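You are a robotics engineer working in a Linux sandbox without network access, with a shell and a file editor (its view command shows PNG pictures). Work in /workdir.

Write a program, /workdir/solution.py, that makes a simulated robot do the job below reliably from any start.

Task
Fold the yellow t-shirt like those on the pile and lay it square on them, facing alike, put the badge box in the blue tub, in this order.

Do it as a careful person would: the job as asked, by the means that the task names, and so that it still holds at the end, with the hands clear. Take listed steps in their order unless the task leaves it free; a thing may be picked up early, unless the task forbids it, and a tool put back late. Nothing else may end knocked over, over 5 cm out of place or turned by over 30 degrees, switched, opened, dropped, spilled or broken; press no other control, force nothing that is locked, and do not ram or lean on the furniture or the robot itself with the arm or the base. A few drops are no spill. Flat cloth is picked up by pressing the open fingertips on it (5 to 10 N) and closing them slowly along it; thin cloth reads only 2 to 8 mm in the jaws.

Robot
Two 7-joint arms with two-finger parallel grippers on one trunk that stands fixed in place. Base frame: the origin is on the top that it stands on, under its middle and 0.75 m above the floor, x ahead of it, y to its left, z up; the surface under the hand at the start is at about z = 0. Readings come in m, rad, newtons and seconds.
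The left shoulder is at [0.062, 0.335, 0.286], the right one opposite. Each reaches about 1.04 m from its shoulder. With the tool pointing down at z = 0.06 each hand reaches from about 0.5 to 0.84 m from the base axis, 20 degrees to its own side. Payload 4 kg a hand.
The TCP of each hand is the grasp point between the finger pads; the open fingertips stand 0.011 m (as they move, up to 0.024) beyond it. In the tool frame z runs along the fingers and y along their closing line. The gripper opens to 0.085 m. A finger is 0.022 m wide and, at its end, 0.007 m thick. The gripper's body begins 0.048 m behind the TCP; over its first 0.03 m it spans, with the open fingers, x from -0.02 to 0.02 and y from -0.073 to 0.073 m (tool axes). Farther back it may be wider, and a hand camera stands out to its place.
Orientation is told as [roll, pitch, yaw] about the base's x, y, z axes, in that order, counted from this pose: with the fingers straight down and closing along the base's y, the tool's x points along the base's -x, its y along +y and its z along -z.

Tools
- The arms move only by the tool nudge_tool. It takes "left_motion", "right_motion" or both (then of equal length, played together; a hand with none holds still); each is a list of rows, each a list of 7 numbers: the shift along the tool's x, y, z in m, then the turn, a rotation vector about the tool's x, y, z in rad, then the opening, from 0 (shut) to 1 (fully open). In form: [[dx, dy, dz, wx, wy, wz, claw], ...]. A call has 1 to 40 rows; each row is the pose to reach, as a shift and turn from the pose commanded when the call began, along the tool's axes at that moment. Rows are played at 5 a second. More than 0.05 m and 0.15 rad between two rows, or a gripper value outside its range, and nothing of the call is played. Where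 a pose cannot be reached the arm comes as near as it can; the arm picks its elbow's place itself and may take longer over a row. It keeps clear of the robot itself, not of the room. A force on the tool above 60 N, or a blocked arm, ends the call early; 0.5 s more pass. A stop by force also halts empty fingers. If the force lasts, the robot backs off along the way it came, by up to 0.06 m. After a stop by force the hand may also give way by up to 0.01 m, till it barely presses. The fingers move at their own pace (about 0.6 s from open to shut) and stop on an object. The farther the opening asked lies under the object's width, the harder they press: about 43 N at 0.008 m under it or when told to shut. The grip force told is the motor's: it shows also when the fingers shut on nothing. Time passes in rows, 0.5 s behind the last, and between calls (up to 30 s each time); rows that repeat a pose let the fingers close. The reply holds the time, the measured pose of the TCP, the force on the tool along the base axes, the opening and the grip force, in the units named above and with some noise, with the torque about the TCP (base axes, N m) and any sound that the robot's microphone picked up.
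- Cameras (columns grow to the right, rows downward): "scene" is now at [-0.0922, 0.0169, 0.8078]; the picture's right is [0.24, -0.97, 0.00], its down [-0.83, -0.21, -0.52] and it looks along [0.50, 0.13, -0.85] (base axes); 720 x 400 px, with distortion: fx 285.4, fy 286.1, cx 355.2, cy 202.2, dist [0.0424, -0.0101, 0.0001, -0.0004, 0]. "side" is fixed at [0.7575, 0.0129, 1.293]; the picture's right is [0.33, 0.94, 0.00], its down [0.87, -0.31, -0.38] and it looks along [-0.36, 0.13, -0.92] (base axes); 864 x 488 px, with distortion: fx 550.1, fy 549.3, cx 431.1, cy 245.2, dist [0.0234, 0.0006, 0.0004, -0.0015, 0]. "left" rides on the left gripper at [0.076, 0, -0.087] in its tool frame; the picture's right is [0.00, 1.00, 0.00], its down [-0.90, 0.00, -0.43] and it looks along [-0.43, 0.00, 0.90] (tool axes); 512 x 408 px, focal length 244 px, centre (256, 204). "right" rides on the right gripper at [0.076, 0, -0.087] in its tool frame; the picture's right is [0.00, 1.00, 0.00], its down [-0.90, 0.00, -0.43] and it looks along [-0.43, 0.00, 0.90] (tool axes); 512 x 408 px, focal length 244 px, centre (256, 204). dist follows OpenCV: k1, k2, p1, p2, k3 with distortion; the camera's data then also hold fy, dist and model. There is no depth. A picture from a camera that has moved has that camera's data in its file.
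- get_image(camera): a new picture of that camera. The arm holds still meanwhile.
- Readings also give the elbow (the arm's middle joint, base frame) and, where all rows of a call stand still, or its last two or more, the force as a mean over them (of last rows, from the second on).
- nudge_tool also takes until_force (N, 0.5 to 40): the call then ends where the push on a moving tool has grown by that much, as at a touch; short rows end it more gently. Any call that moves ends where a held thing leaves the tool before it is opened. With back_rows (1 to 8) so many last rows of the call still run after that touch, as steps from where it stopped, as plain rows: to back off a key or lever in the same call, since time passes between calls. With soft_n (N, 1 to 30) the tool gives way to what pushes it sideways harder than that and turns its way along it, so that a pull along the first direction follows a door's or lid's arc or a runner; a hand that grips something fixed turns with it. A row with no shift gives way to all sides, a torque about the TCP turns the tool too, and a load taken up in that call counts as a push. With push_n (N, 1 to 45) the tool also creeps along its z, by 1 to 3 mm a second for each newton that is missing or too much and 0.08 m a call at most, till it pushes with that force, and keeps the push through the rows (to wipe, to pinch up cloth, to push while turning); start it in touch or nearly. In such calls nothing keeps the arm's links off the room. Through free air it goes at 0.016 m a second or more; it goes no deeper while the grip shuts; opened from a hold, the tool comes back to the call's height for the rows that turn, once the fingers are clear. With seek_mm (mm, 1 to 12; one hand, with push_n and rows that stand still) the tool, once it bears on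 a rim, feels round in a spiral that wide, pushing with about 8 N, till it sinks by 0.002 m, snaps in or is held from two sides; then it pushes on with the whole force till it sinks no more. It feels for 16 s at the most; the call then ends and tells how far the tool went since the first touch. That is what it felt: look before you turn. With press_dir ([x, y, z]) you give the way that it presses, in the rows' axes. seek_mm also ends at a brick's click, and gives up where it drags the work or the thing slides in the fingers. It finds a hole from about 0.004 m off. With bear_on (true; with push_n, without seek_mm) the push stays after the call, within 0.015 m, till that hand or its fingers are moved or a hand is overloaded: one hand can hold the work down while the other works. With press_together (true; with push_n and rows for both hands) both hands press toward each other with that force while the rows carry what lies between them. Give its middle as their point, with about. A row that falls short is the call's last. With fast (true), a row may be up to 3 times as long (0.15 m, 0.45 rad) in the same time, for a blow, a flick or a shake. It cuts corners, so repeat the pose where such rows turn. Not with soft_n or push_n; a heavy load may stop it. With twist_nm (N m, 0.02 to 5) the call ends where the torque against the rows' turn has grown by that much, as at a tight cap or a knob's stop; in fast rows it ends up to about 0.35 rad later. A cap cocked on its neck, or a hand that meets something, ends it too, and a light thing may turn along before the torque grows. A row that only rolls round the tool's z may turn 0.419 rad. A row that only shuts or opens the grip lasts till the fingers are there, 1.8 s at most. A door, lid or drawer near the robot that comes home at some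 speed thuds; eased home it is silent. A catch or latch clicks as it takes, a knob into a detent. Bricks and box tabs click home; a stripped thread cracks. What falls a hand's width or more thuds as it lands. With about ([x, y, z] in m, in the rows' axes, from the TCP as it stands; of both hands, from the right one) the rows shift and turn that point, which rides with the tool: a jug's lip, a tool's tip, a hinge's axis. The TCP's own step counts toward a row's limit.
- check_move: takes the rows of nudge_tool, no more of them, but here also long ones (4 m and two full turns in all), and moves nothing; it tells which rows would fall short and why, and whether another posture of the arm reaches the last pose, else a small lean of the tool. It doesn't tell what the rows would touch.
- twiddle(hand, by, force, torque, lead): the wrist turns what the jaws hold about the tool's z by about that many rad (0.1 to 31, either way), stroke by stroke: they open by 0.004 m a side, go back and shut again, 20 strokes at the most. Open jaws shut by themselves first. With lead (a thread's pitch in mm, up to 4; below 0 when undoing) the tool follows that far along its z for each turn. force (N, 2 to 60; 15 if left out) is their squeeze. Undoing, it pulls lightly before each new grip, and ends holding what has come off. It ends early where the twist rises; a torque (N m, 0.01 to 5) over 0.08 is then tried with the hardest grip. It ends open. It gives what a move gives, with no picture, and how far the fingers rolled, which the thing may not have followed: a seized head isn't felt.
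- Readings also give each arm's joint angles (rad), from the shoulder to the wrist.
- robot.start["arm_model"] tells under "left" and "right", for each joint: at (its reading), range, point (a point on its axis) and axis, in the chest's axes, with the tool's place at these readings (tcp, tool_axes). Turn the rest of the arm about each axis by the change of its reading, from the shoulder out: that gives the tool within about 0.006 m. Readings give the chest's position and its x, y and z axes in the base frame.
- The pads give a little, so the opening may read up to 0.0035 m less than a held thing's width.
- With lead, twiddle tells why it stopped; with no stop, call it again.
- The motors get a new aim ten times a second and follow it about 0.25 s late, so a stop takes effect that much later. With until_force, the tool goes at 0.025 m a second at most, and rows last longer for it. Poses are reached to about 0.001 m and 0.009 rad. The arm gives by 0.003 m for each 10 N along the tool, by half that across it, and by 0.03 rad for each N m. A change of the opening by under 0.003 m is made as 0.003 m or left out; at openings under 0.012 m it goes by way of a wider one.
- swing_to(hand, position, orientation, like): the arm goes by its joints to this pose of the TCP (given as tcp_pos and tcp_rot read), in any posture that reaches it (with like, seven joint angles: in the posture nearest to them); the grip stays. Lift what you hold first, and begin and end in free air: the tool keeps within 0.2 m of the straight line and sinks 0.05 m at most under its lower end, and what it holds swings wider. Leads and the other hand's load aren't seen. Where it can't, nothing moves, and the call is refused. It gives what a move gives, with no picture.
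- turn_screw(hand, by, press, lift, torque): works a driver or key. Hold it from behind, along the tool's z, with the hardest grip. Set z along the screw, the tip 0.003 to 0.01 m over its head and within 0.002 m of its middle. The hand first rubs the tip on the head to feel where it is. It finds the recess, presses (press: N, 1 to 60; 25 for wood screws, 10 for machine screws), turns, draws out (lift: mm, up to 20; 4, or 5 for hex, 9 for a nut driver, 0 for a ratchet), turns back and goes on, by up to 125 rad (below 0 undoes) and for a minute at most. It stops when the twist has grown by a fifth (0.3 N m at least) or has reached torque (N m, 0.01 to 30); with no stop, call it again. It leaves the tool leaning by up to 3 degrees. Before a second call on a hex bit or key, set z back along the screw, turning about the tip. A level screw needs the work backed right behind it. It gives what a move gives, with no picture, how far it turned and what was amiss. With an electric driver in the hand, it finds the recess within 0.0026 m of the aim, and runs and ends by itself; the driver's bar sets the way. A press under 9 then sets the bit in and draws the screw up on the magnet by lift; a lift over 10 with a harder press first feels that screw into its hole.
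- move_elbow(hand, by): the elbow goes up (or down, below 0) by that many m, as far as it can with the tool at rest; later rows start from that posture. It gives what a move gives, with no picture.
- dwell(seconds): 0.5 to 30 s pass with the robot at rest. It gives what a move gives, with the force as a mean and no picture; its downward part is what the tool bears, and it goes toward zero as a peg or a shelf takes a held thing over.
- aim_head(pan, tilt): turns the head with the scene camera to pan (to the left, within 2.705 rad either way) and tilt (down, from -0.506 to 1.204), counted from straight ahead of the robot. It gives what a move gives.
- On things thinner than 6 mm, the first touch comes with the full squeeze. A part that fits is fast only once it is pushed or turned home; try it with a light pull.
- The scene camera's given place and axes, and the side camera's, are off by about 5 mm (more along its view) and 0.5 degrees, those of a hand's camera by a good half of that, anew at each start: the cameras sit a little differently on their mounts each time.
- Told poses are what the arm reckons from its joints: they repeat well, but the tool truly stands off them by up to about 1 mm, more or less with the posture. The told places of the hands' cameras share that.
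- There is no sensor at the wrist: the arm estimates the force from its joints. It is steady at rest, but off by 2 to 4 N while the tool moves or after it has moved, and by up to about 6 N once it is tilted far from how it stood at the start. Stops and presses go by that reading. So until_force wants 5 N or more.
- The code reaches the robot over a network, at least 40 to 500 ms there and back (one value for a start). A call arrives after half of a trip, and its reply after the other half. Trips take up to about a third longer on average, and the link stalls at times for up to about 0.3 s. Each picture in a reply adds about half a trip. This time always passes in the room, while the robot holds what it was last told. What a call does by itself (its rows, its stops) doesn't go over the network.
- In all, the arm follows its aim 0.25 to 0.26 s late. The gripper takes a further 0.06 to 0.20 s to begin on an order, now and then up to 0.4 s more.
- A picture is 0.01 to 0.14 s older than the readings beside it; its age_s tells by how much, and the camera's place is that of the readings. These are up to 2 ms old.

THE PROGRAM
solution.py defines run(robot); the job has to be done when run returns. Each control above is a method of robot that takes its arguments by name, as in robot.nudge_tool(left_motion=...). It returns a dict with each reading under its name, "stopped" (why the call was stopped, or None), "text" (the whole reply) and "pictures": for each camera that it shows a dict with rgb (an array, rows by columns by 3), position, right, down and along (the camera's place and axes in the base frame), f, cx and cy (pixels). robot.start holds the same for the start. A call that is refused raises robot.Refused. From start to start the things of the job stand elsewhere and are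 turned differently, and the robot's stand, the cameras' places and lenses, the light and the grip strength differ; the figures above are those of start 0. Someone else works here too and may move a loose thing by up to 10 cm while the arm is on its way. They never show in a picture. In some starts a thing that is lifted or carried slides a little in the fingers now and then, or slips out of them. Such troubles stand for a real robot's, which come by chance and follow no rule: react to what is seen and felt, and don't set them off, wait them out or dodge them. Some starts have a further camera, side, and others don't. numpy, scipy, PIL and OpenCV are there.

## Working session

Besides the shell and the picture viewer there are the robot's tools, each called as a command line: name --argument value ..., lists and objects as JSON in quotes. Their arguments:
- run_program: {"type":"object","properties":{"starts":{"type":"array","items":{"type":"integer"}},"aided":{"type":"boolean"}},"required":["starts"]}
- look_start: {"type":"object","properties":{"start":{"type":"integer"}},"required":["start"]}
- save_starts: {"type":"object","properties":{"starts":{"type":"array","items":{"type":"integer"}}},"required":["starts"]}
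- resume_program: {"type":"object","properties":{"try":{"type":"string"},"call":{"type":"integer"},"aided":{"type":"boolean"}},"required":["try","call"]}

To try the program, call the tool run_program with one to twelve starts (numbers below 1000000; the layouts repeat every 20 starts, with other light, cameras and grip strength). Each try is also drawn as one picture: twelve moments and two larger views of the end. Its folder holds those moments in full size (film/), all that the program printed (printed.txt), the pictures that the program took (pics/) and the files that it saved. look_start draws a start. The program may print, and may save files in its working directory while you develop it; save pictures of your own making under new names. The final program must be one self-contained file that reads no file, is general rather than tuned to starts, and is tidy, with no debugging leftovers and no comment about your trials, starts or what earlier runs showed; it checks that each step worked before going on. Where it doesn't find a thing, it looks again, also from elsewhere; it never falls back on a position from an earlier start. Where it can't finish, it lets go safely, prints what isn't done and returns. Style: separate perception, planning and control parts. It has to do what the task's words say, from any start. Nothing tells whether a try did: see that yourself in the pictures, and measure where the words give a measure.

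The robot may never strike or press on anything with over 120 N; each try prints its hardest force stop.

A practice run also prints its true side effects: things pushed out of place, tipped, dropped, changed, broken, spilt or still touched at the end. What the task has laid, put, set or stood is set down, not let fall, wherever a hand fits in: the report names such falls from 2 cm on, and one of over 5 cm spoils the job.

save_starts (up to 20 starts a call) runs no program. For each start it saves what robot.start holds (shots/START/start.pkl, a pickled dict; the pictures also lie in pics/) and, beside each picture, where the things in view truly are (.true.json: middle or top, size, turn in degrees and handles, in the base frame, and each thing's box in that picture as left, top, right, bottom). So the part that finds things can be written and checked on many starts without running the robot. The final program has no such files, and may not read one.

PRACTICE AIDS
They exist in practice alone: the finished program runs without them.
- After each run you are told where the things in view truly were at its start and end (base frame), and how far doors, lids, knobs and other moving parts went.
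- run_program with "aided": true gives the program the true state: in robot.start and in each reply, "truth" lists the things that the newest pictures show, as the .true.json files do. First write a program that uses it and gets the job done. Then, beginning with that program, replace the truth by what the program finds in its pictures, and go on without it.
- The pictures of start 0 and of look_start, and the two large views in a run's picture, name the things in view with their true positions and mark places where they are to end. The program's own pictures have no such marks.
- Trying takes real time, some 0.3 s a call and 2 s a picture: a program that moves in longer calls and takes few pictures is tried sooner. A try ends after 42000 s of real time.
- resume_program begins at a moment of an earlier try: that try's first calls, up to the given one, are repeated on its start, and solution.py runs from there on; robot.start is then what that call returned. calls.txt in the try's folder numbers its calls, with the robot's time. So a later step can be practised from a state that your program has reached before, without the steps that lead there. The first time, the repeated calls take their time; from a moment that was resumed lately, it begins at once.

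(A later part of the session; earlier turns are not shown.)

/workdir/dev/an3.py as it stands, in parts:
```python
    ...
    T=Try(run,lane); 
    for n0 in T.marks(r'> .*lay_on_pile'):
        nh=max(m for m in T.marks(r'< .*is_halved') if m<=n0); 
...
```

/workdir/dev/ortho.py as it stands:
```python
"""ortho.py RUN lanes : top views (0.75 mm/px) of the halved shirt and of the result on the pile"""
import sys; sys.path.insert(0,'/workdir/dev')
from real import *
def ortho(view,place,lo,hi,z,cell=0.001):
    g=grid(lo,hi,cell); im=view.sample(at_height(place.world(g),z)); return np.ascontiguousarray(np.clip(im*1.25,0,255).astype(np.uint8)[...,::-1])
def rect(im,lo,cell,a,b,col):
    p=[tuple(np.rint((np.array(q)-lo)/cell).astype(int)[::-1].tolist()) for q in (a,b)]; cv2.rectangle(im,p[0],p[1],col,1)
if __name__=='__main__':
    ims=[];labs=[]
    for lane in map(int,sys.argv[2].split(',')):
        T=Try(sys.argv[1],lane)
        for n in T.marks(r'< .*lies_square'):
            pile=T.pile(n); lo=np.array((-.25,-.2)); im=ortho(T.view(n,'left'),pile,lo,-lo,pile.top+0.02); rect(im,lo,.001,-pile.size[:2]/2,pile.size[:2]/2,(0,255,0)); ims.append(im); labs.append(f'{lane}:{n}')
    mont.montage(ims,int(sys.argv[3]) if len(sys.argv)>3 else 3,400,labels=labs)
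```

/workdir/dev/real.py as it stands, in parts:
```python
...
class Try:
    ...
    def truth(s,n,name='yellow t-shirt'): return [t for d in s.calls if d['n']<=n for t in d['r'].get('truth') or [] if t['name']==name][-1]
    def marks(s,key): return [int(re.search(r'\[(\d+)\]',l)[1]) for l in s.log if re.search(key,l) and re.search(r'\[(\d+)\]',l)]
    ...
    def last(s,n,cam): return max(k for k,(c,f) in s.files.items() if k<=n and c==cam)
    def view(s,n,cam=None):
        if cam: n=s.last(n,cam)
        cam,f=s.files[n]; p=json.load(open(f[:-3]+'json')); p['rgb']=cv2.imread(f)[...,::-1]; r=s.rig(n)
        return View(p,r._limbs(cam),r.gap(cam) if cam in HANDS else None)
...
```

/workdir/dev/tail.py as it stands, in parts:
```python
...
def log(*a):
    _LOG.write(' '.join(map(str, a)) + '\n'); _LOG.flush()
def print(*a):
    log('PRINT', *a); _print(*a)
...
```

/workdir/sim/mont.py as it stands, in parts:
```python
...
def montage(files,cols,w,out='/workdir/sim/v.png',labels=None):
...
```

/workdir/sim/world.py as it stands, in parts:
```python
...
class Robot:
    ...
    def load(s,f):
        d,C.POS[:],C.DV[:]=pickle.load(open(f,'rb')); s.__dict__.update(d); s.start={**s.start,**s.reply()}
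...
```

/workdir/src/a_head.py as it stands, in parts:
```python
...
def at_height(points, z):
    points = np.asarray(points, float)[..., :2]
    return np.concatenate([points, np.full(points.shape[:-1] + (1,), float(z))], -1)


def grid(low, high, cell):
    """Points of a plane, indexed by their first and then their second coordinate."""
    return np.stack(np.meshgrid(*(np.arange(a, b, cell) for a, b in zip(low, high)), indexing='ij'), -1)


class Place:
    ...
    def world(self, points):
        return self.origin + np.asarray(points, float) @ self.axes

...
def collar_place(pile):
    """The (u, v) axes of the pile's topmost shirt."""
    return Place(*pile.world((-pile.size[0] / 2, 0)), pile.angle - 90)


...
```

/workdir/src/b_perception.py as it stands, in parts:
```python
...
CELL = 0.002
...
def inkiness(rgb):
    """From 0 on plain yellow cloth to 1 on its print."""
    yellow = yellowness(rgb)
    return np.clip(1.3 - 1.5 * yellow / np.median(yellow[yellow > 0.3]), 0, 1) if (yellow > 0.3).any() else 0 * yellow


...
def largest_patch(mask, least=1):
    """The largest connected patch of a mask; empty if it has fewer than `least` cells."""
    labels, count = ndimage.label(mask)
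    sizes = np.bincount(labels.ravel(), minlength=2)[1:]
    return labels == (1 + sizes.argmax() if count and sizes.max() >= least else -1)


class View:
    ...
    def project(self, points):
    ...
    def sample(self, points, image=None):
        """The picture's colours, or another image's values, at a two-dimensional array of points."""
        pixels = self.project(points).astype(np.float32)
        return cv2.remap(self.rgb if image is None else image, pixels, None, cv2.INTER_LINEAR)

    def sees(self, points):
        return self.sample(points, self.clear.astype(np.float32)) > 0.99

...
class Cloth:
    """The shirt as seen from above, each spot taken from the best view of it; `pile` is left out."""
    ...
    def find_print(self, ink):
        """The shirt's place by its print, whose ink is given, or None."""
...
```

```bash
cd /workdir; cat > dev/hm.py <<'E'
import sys; sys.path.insert(0,'/workdir/dev')
from real import *
def sweep(views,pile,zs,cell=0.002,sig=3.0):
    g=pile.world(grid((-.23,-.19),(.23,.19),cell)); vol=[]
    grey=[np.log(v.rgb[...,:2].mean(-1)+10) for v in views]
    for z in zs:
        P=at_height(g,z); ims=[];ok=[]
        for v,gr in zip(views,grey):
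            a=v.sample(P,gr); a=cv2.GaussianBlur(a,(0,0),.7)-cv2.GaussianBlur(a,(0,0),2.5); a/=np.sqrt(cv2.GaussianBlur(a*a,(0,0),sig))+1e-3; ims.append(a); ok.append(cv2.GaussianBlur(np.float32(v.sees(P)),(0,0),sig)>.9)
        s=0;c=0
        for i in range(len(views)):
            for j in range(i):
                m=ok[i]&ok[j]; s=s+m*cv2.GaussianBlur(ims[i]*ims[j],(0,0),sig); c=c+m
        vol.append(s/np.maximum(c,1))
    vol=ndimage.gaussian_filter(np.array(vol),(1,1.5,1.5)); return zs[vol.argmax(0)],vol.max(0)
if __name__=='__main__':
    ims=[];labs=[]
    for lane in map(int,sys.argv[2].split(',')):
        T=Try(sys.argv[1],lane)
        for n in T.marks(r'< .*lies_square'):
            pile=T.pile(n); ns=[k for k,(c,f) in sorted(T.files.items()) if c=='left' and k>=n][:3]
            h,q=sweep([T.view(k) for k in ns],pile,np.arange(-0.005,0.125,0.001))
            im=cv2.applyColorMap(np.uint8(np.clip((h-0.035)/0.07,0,1)*255),cv2.COLORMAP_TURBO); im[q<0.25]=0
            im=cv2.resize(im,None,fx=2,fy=2,interpolation=0); ims.append(im); labs.append(f'{lane}')
            print(lane); print(np.round((h[25:-20:15,22:-20:12]-pile.top)*1e3).astype(int))
    mont.montage(ims,5,380,labels=labs)
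E
python dev/hm.py 012 12,13,14,15,16 | sed -n '29,56p'
```

```text
14
[[-21  51 -12  -7 -33 -32 -29  24 -31 -24 -31 -47 -49]
 [  2   0  -3  -1  -6  -4  -2   1   3  -5 -34 -40 -49]
 [ 10   3  10   6  69   2   1   1  10  18 -12 -45 -49]
 [  2  56  -1  10  12  16  13   7  11  19 -41 -46 -49]
 [  4  -2  55  15  21  22  22  13  11  12 -49 -49 -49]
 [-33 -10   5  15  19  24  24  23  16  14 -45 -49 -49]
 [ -1  -7  21  18  20  23  22  19  19  13 -49 -43 -37]
 [ -3  43  23  18  18  22  17  12  15  11 -42 -21 -49]
 [ -2  60  23  21  21  24  45  14  16  13  15   3   7]
 [ -1  34  22  21  22  23  15  13  61  27  29  32   8]
 [  5  20  21  22  23  19  15  15  20  30  50 -40  -2]
 [ 14  41  25  24  21  20  20  21  25 -46  37  35 -12]
 [-38   0 -37  21  -2  -7  80 -30  11 -24 -26 -23  72]]
15
[[-24 -16  51 -10 -18 -21 -23  46  31 -27 -31 -39 -49]
 [  3   1   3   6  71   4   3   6 -37  -5 -49 -25 -49]
 [ 15  11  22  18  80  11  11  -7  16  18 -20 -33 -49]
 [ 11  -1  31  71  17  19   0  -3  19  25 -49 -49 -49]
 [-49 -25  17  80  80  17  26  28  33  18 -46 -49 -49]
 [ 11  -6  45  80  29  32  33  31  35  35 -15 -49 -49]
 [-36   0  52  24  33  31  30  29  35  32 -39 -38 -28]
 [ 52  10  45  22  31  24  25  27  32  31 -44 -41 -49]
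 [ 19  25  63  -7  29  23  21  24  28  34  34  15   6]
 [ -2  26  22  21  29  22  22  27  68  36  45  36   2]
 [  8  28  80  35  28  26  25  27  38  43  50  -1  33]
 [ 13  46  29  28  33  34 -30  39  42  43  50  34  -9]
 [  1  25 -13  21 -23 -23 -11 -10  -9 -35 -38 -15 -37]]
```

View /workdir/sim/v.png

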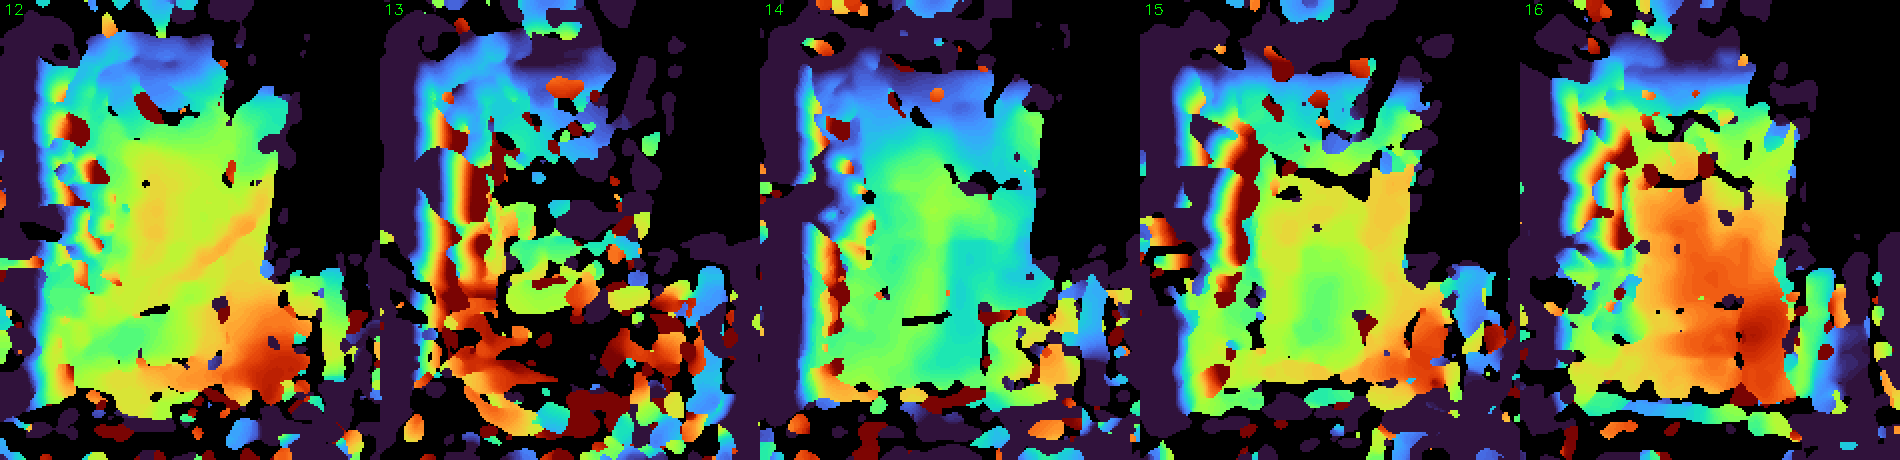

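```bash
cd /workdir; cat > dev/an4.py <<'E'
import sys; sys.path.insert(0,'/workdir/dev')
from real import *
for lane in (12,13,14,15,16):
    T=Try('012',lane); 
    for key in ('find_hem','is_halved'):
        n=T.marks(r'< .*'+key)[0]; t=T.truth(n); print(lane,key,t['top_z'],t['lies_open'],t['centre'],t['own_corners'][:2],t['neck'])
    print('   end',T.truth(999)['top_z'],T.truth(999)['centre'])
E
python dev/an4.py; python dev/pick.py 012@14,15 3 600 '< .*lies_square+0:scene:150,130,390,290' '< .*lay_on_pile-1:left:0,60,400,330' '< .*lies_square+1:left:80,20,480,290'
```

```text
12 find_hem 0.061 0.77 [0.369, 0.076, 0.007] [[0.713, -0.148, 0.002], [0.706, 0.323, 0.013]] [0.18, 0.06, 0.007]
12 is_halved 0.044 0.46 [0.471, 0.013, 0.009] [[0.713, -0.131, 0.012], [0.272, -0.116, 0.002]] [0.463, -0.17, 0.002]
   end 0.102 [0.402, 0.735, 0.06]
13 find_hem 0.035 0.8 [0.364, 0.055, 0.006] [[0.716, -0.165, 0.008], [0.71, 0.315, 0.002]] [0.213, 0.051, 0.006]
13 is_halved 0.025 0.5 [0.476, 0.015, 0.004] [[0.722, -0.134, 0.002], [0.237, -0.15, 0.002]] [0.467, -0.167, 0.002]
   end 0.111 [0.438, 0.692, 0.059]
14 find_hem 0.049 0.8 [0.373, 0.075, 0.007] [[0.731, -0.129, 0.002], [0.692, 0.348, 0.002]] [0.196, 0.05, 0.006]
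14 is_halved 0.036 0.47 [0.48, 0.006, 0.009] [[0.722, -0.107, 0.002], [0.283, -0.137, 0.002]] [0.466, -0.172, 0.004]
   end 0.093 [0.389, 0.735, 0.058]
15 find_hem 0.047 0.77 [0.367, 0.059, 0.007] [[0.724, -0.156, 0.002], [0.716, 0.24, 0.002]] [0.185, 0.059, 0.007]
15 is_halved 0.032 0.47 [0.469, 0.015, 0.008] [[0.713, -0.136, 0.002], [0.259, -0.118, 0.009]] [0.453, -0.162, 0.004]
   end 0.092 [0.392, 0.726, 0.059]
16 find_hem 0.056 0.84 [0.37, 0.063, 0.005] [[0.731, -0.149, 0.002], [0.71, 0.33, 0.006]] [0.172, 0.061, 0.009]
16 is_halved 0.028 0.51 [0.474, 0.013, 0.005] [[0.713, -0.125, 0.002], [0.245, -0.133, 0.002]] [0.472, -0.172, 0.002]
   end 0.097 [0.394, 0.719, 0.062]
```

View /workdir/sim/v.png

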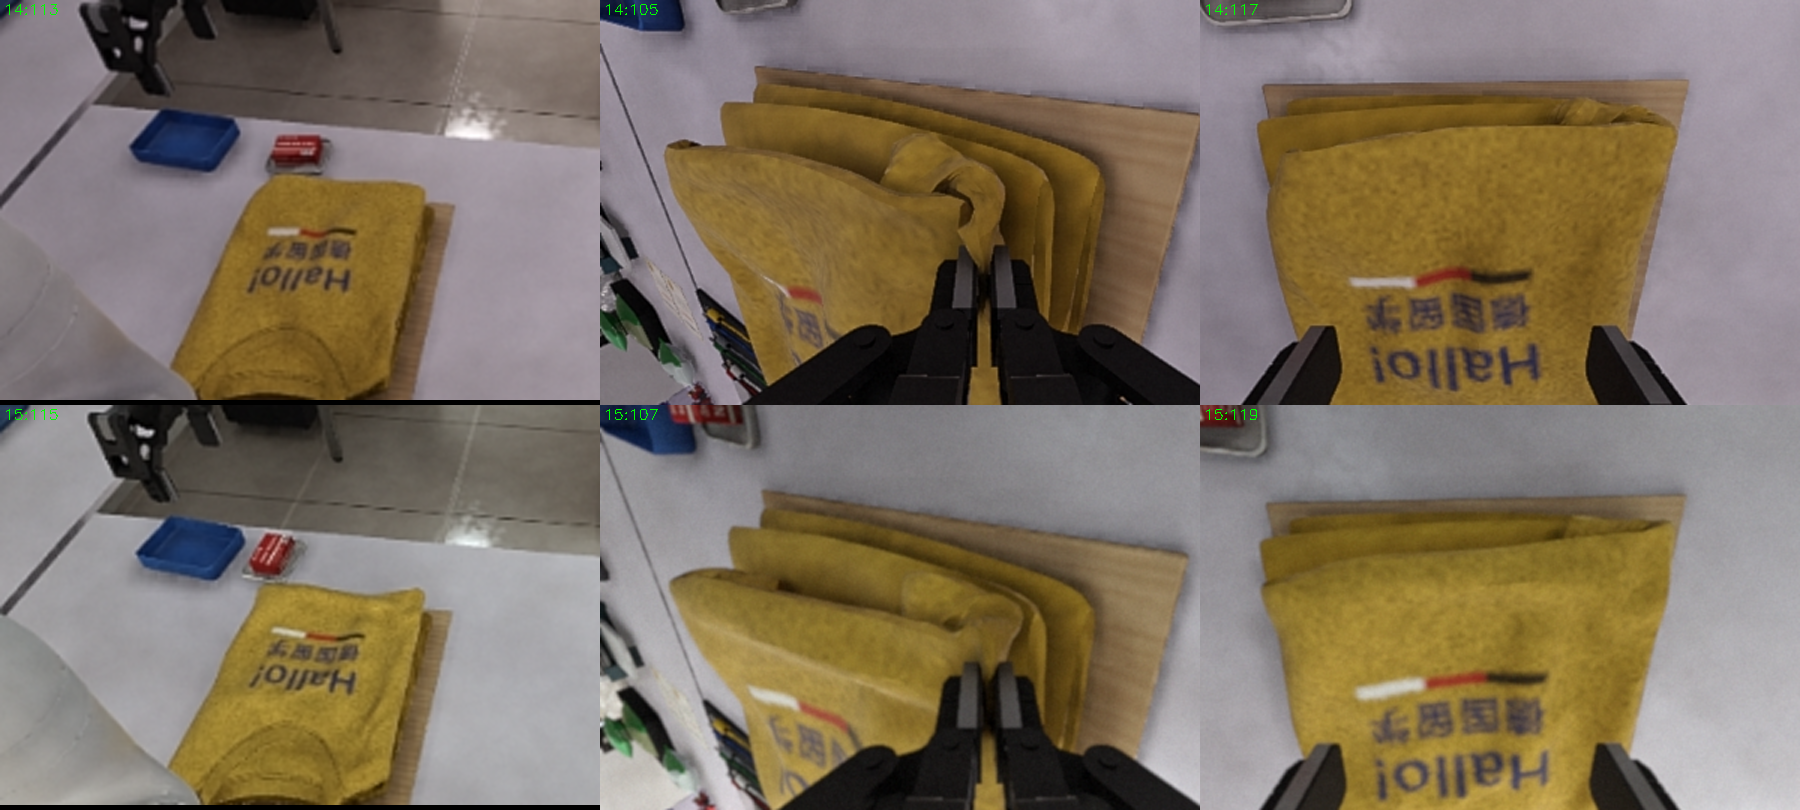

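```bash
cd /workdir; cat > dev/an5.py <<'E'
import sys; sys.path.insert(0,'/workdir/dev')
from real import *
ims=[];labs=[]
run=sys.argv[1]
for lane in map(int,sys.argv[2].split(',')):
    T=Try(run,lane)
    for n0 in T.marks(r'> .*lay_on_pile'):
        pile=T.pile(n0); cp=collar_place(pile)
        for cam in ('side','scene'):
            n=min(k for k,(c,f) in T.files.items() if k>n0 and c==cam); v=T.view(n); im=cv2.imread(T.files[n][1])
            box=np.array([[*cp.world((u,w)),z] for u in(-.02,.2) for w in (-0.02,.38) for z in (.08,.6)]); p=v.project(box); c=(p.min(0)+p.max(0))/2; r=np.ptp(p,axis=0).max()/2
            k=220/r; M=np.array([[k,0,220-k*c[0]],[0,k,220-k*c[1]]]); im=cv2.warpAffine(im,M,(440,440),flags=cv2.INTER_CUBIC); im=np.uint8(np.clip((im/255.)**1.2*380,0,255))
            t=T.truth(n)
            for i,q in enumerate(t['own_corners']+[t['neck']]):
                x,y=M@np.r_[v.project(np.array(q)),1]; cv2.putText(im,'0123N'[i],(int(x)-4,int(y)+4),0,.5,(255,0,0),2)
            ims.append(im); labs.append(f'{lane}:{n}')
mont.montage(ims,4,440,labels=labs)
E
python dev/an5.py 012 12,16,14,15
```

```text
(no output)
```

View /workdir/sim/v.png

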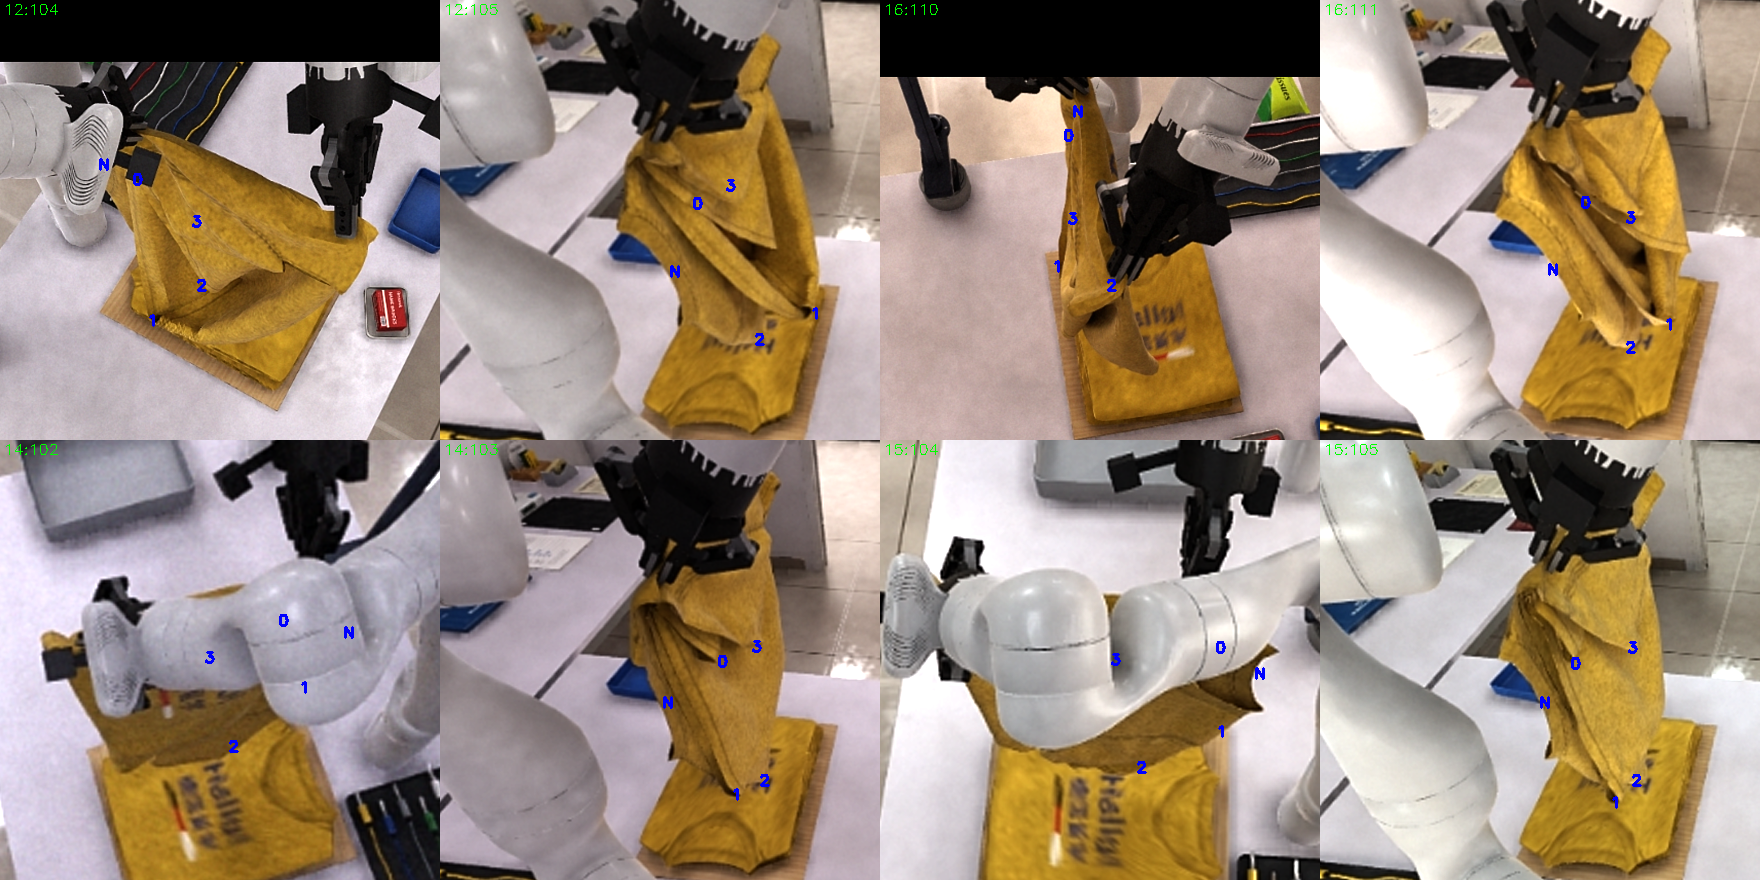

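```bash
cd /workdir; cat > dev/an6.py <<'E'
import sys; sys.path.insert(0,'/workdir/dev')
from real import *
from ortho import ortho
ims=[];labs=[]
def stripe_angle(view,place,z):
    g=grid((-.1,.2),(.1,.29),.0005); c=view.sample(at_height(place.world(g),z)); ink=inkiness(c)>.5; ink=ndimage.binary_opening(ink,iterations=2)
    red=largest_patch(c[...,0]>1.9*c[...,1],10); v0=g[red][:,1].mean(); m=ink&(abs(g[...,1]-v0)<.009); p=g[m]; k=np.polyfit(p[:,0],p[:,1],1); return round(np.degrees(np.arctan(k[0])),1),g[red].mean(0)
for lane in (12,13,14,15,16):
    T=Try('012',lane); pile=T.pile(20); cp=collar_place(pile); v=T.view(20,'left'); print(lane,'pile',pile.origin,pile.angle,pile.size,'stripe',*stripe_angle(v,cp,pile.top))
    nh=T.marks(r'< .*is_halved')[0]; vh=T.view(nh,'right'); cl=Cloth([vh],T.pile(nh)); pl=cl.find_print(np.load(T.dir+'/ink.npy')); print('    halved',pl.angle,*stripe_angle(vh,pl,.004), 'later pile',T.pile(nh+7).origin,T.pile(nh+7).angle, [ (t['centre'],t['yaw']) for d in T.calls if d['n']==T.last(nh+7,'left') for t in d['r']['truth'] if 'folded' in t['name']])
    if lane in (13,15,16):
        for view,place,z in ((v,cp,pile.top),(vh,pl,.004)):
            im=ortho(view,place,(-.3,-.04),(.3,.4),z).transpose(1,0,2)[:,::-1].copy()
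            for vv in (0,.02,.1,.36): cv2.line(im,(0,int((vv+.04)*1e3)),(600,int((vv+.04)*1e3)),(0,255,0),1)
            for u in (-.143,0,.143): cv2.line(im,(int(300+u*1e3),0),(int(300+u*1e3),440),(0,255,0),1)
            ims.append(im); labs.append(str(lane))
mont.montage(ims[0::2]+ims[1::2],3,600,labels=labs[0::2]*2)
E
python dev/an6.py
```

```text
12 pile [0.376 0.733] 1.0 [0.363 0.286 0.045] stripe -1.3 [-0.001  0.253]
    halved -2.3017054678186923 -2.7 [0.002 0.252] later pile [0.377 0.364] 1.0 [([0.377, 0.365, 0.035], 92.0), ([0.372, 0.359, 0.015], 89.0)]
13 pile [0.374 0.731] 1.0 [0.363 0.287 0.045] stripe -1.4 [-0.     0.252]
    halved -1.906312037672052 -2.2 [0.004 0.252] later pile [0.371 0.357] 1.0 [([0.374, 0.362, 0.035], 92.0), ([0.369, 0.356, 0.015], 89.0)]
14 pile [0.374 0.731] 0.0 [0.358 0.282 0.044] stripe -0.4 [-0.005  0.251]
    halved -1.8912401562820662 -0.1 [-0.002  0.252] later pile [0.376 0.354] 1.0 [([0.378, 0.355, 0.035], 92.0), ([0.372, 0.349, 0.015], 89.0)]
15 pile [0.377 0.729] 1.0 [0.361 0.284 0.044] stripe -0.2 [-0.001  0.253]
    halved -3.197968096246086 -0.3 [-0.     0.254] later pile [0.379 0.355] 1.0 [([0.377, 0.36, 0.035], 92.0), ([0.372, 0.353, 0.015], 89.0)]
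16 pile [0.38  0.728] 1.0 [0.363 0.286 0.043] stripe -1.3 [-0.001  0.253]
    halved -0.7374527826211477 -1.3 [0.002 0.253] later pile [0.378 0.351] 0.0 [([0.375, 0.359, 0.035], 91.0), ([0.37, 0.352, 0.015], 89.0)]
```

View /workdir/sim/v.png

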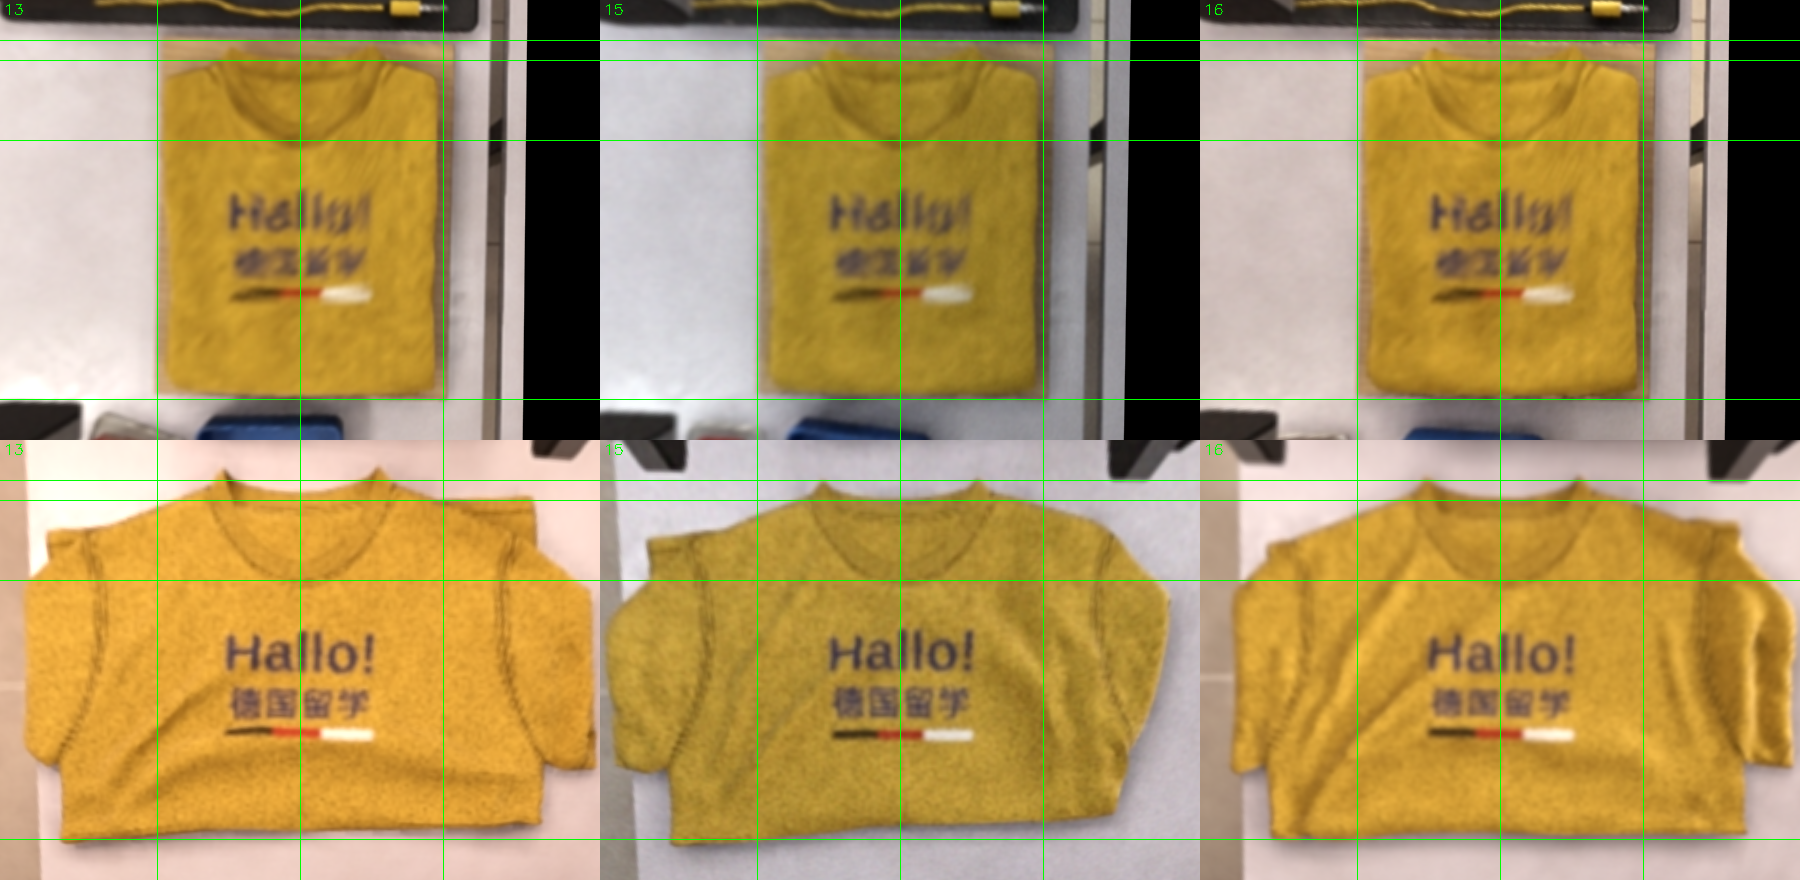

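```bash
cd /workdir; sed -n '/put_box_in_tub$/,/TROUBLE/p' runs/012_start13/log.txt | grep -vE '^        [lr] ' | cut -c1-120 | head -40; python dev/pick.py 012@13 4 450 '> .*put_box_in_tub+0:left' '< .*find_tub TROUBLE-4:left' '< .*find_tub TROUBLE-3:left' '< .*find_tub TROUBLE-1:left'
```

```text
> [144] put_box_in_tub
> [144] find_tub
   [145] nudge_tool 7 {'fast': True} t=260.7 dt=3.3 real=9 09:33 
   [146] get_image  {'camera': 'left'} t=260.7 dt=0.0 real=1 09:33 
< [146] t=260.7 find_tub B([0.645 0.71 ] -87 [0.15  0.11  0.035])
> [146] find_box
   [147] nudge_tool 2 {'fast': True} t=262.7 dt=2.0 real=5 09:33 
   [148] get_image  {'camera': 'left'} t=262.7 dt=0.0 real=1 09:33 
< [148] t=262.7 find_box B([0.645 0.55 ] 74 [0.075 0.05  0.03 ])
> [148] find_box
   [149] nudge_tool 1  t=264.4 dt=1.7 real=5 09:34 
   [150] get_image  {'camera': 'left'} t=264.4 dt=0.0 real=1 09:34 
< [150] t=264.4 find_box B([0.645 0.55 ] 74 [0.075 0.05  0.03 ])
   [151] nudge_tool 6 {'fast': True} t=266.4 dt=2.0 real=16 09:34 
   [152] get_image  {'camera': 'left'} t=266.4 dt=0.0 real=3 09:34 
   [153] nudge_tool 8 {'until_force': 8} t=268.8 dt=2.4 real=66 09:35 
   [154] nudge_tool 6  t=270.6 dt=1.8 real=47 09:36 
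   [155] nudge_tool 9  t=272.9 dt=2.3 real=88 09:37 
   [156] nudge_tool 13 {'until_force': 6} t=276.2 dt=3.3 real=86 09:39 STOP stopped in row 13 (left hand): the force on 
   [157] nudge_tool 6  t=278.2 dt=2.0 real=10 09:39 
> [157] find_tub
   [158] nudge_tool 6 {'fast': True} t=280.1 dt=1.9 real=7 09:39 
   [159] get_image  {'camera': 'left'} t=280.1 dt=0.0 real=2 09:39 
   [160] nudge_tool 2 {'fast': True} t=281.3 dt=1.2 real=4 09:39 
   [161] get_image  {'camera': 'left'} t=281.3 dt=0.0 real=1 09:39 
   [162] nudge_tool 2 {'fast': True} t=282.7 dt=1.4 real=4 09:39 
   [163] get_image  {'camera': 'left'} t=282.7 dt=0.0 real=1 09:39 
   [164] nudge_tool 3 {'fast': True} t=284.0 dt=1.3 real=4 09:39 
   [165] get_image  {'camera': 'left'} t=284.0 dt=0.0 real=1 09:39 
< [165] t=284.0 find_tub TROUBLE the blue tub is not to be seen
> [166] put_box_in_tub
> [166] find_tub
   [167] nudge_tool 6 {'fast': True} t=289.5 dt=2.7 real=11 09:40 
   [168] get_image  {'camera': 'left'} t=289.5 dt=0.0 real=1 09:40 
   [169] nudge_tool 2 {'fast': True} t=291.4 dt=1.9 real=7 09:40 
   [170] get_image  {'camera': 'left'} t=291.4 dt=0.0 real=1 09:40 
   [171] nudge_tool 2 {'fast': True} t=292.5 dt=1.1 real=5 09:40 
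   [172] get_image  {'camera': 'left'} t=292.5 dt=0.0 real=1 09:40 
   [173] nudge_tool 3 {'fast': True} t=293.9 dt=1.4 real=7 09:40 
   [174] get_image  {'camera': 'left'} t=293.9 dt=0.0 real=1 09:40 
```

View /workdir/sim/v.png

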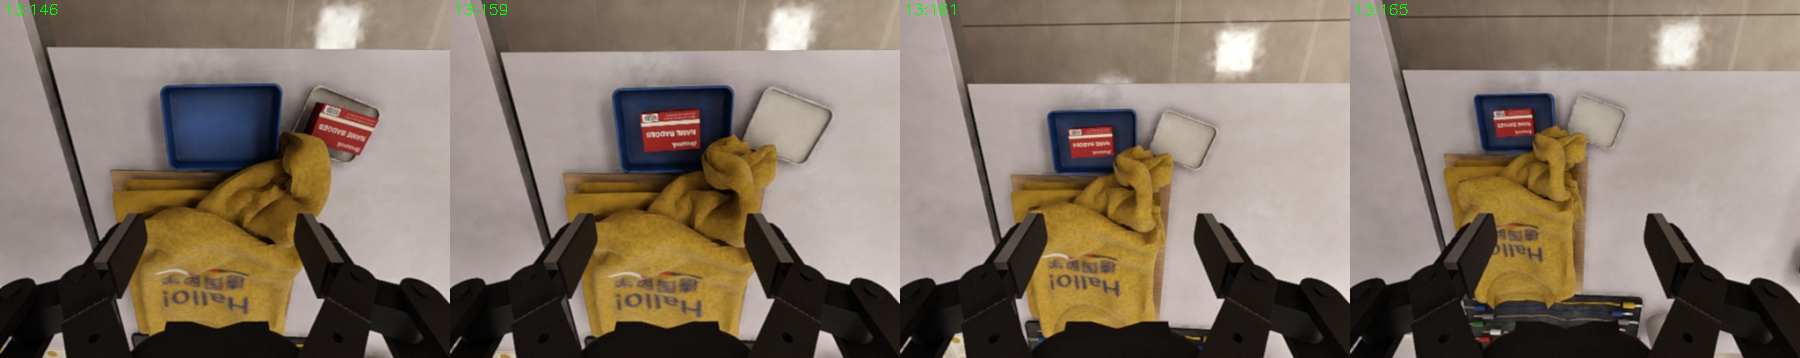

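```bash
cd /workdir; cat > dev/an7.py <<'E'
import sys; sys.path.insert(0,'/workdir/dev')
from real import *
ims=[];labs=[]
for lane in (12,13,14,15,16):
    T=Try('012',lane); n=T.marks(r'< .*take_corners')[0]; c=np.array(T.truth(n+5)['own_corners']); print(lane,'doubled corners',c[:,:2].tolist())
    n=T.marks(r'< .*lies_square')[0]; pile=T.pile(n); v=T.view(n,'left'); g=grid((-.2,-.17),(.2,.17),CELL); rgb=v.sample(at_height(pile.world(g),pile.top+.02))
    L=np.log(rgb[...,:2].sum(-1)+10); plain=np.float32(~ndimage.binary_dilation(inkiness(rgb)>.15,iterations=2))
    row=[]
    for sg in (2,):
        S=ndimage.gaussian_filter(L*plain,sg)/(ndimage.gaussian_filter(plain,sg)+1e-6); G=np.hypot(*np.gradient(S))/CELL*plain
        im=cv2.applyColorMap(np.uint8(np.clip(G/30,0,1)*255),cv2.COLORMAP_TURBO); ins=(abs(g)<pile.size[:2]/2-.02).all(-1); im[ins^ndimage.binary_erosion(ins)]=255
        ims.append(cv2.resize(im,None,fx=2,fy=2,interpolation=0)); labs.append(str(lane))
mont.montage(ims,5,340,labels=labs)
E
python dev/an7.py
```

```text
12 doubled corners [[0.424, 0.223], [0.235, 0.48], [0.609, 0.301], [0.254, -0.13]]
13 doubled corners [[0.303, 0.116], [0.26, 0.558], [0.61, 0.288], [0.206, -0.191]]
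14 doubled corners [[0.239, 0.158], [0.194, 0.554], [0.618, 0.311], [0.221, -0.229]]
15 doubled corners [[0.398, 0.129], [0.25, 0.566], [0.601, 0.291], [0.219, -0.217]]
16 doubled corners [[0.512, 0.204], [0.187, 0.556], [0.606, 0.288], [0.255, -0.219]]
```

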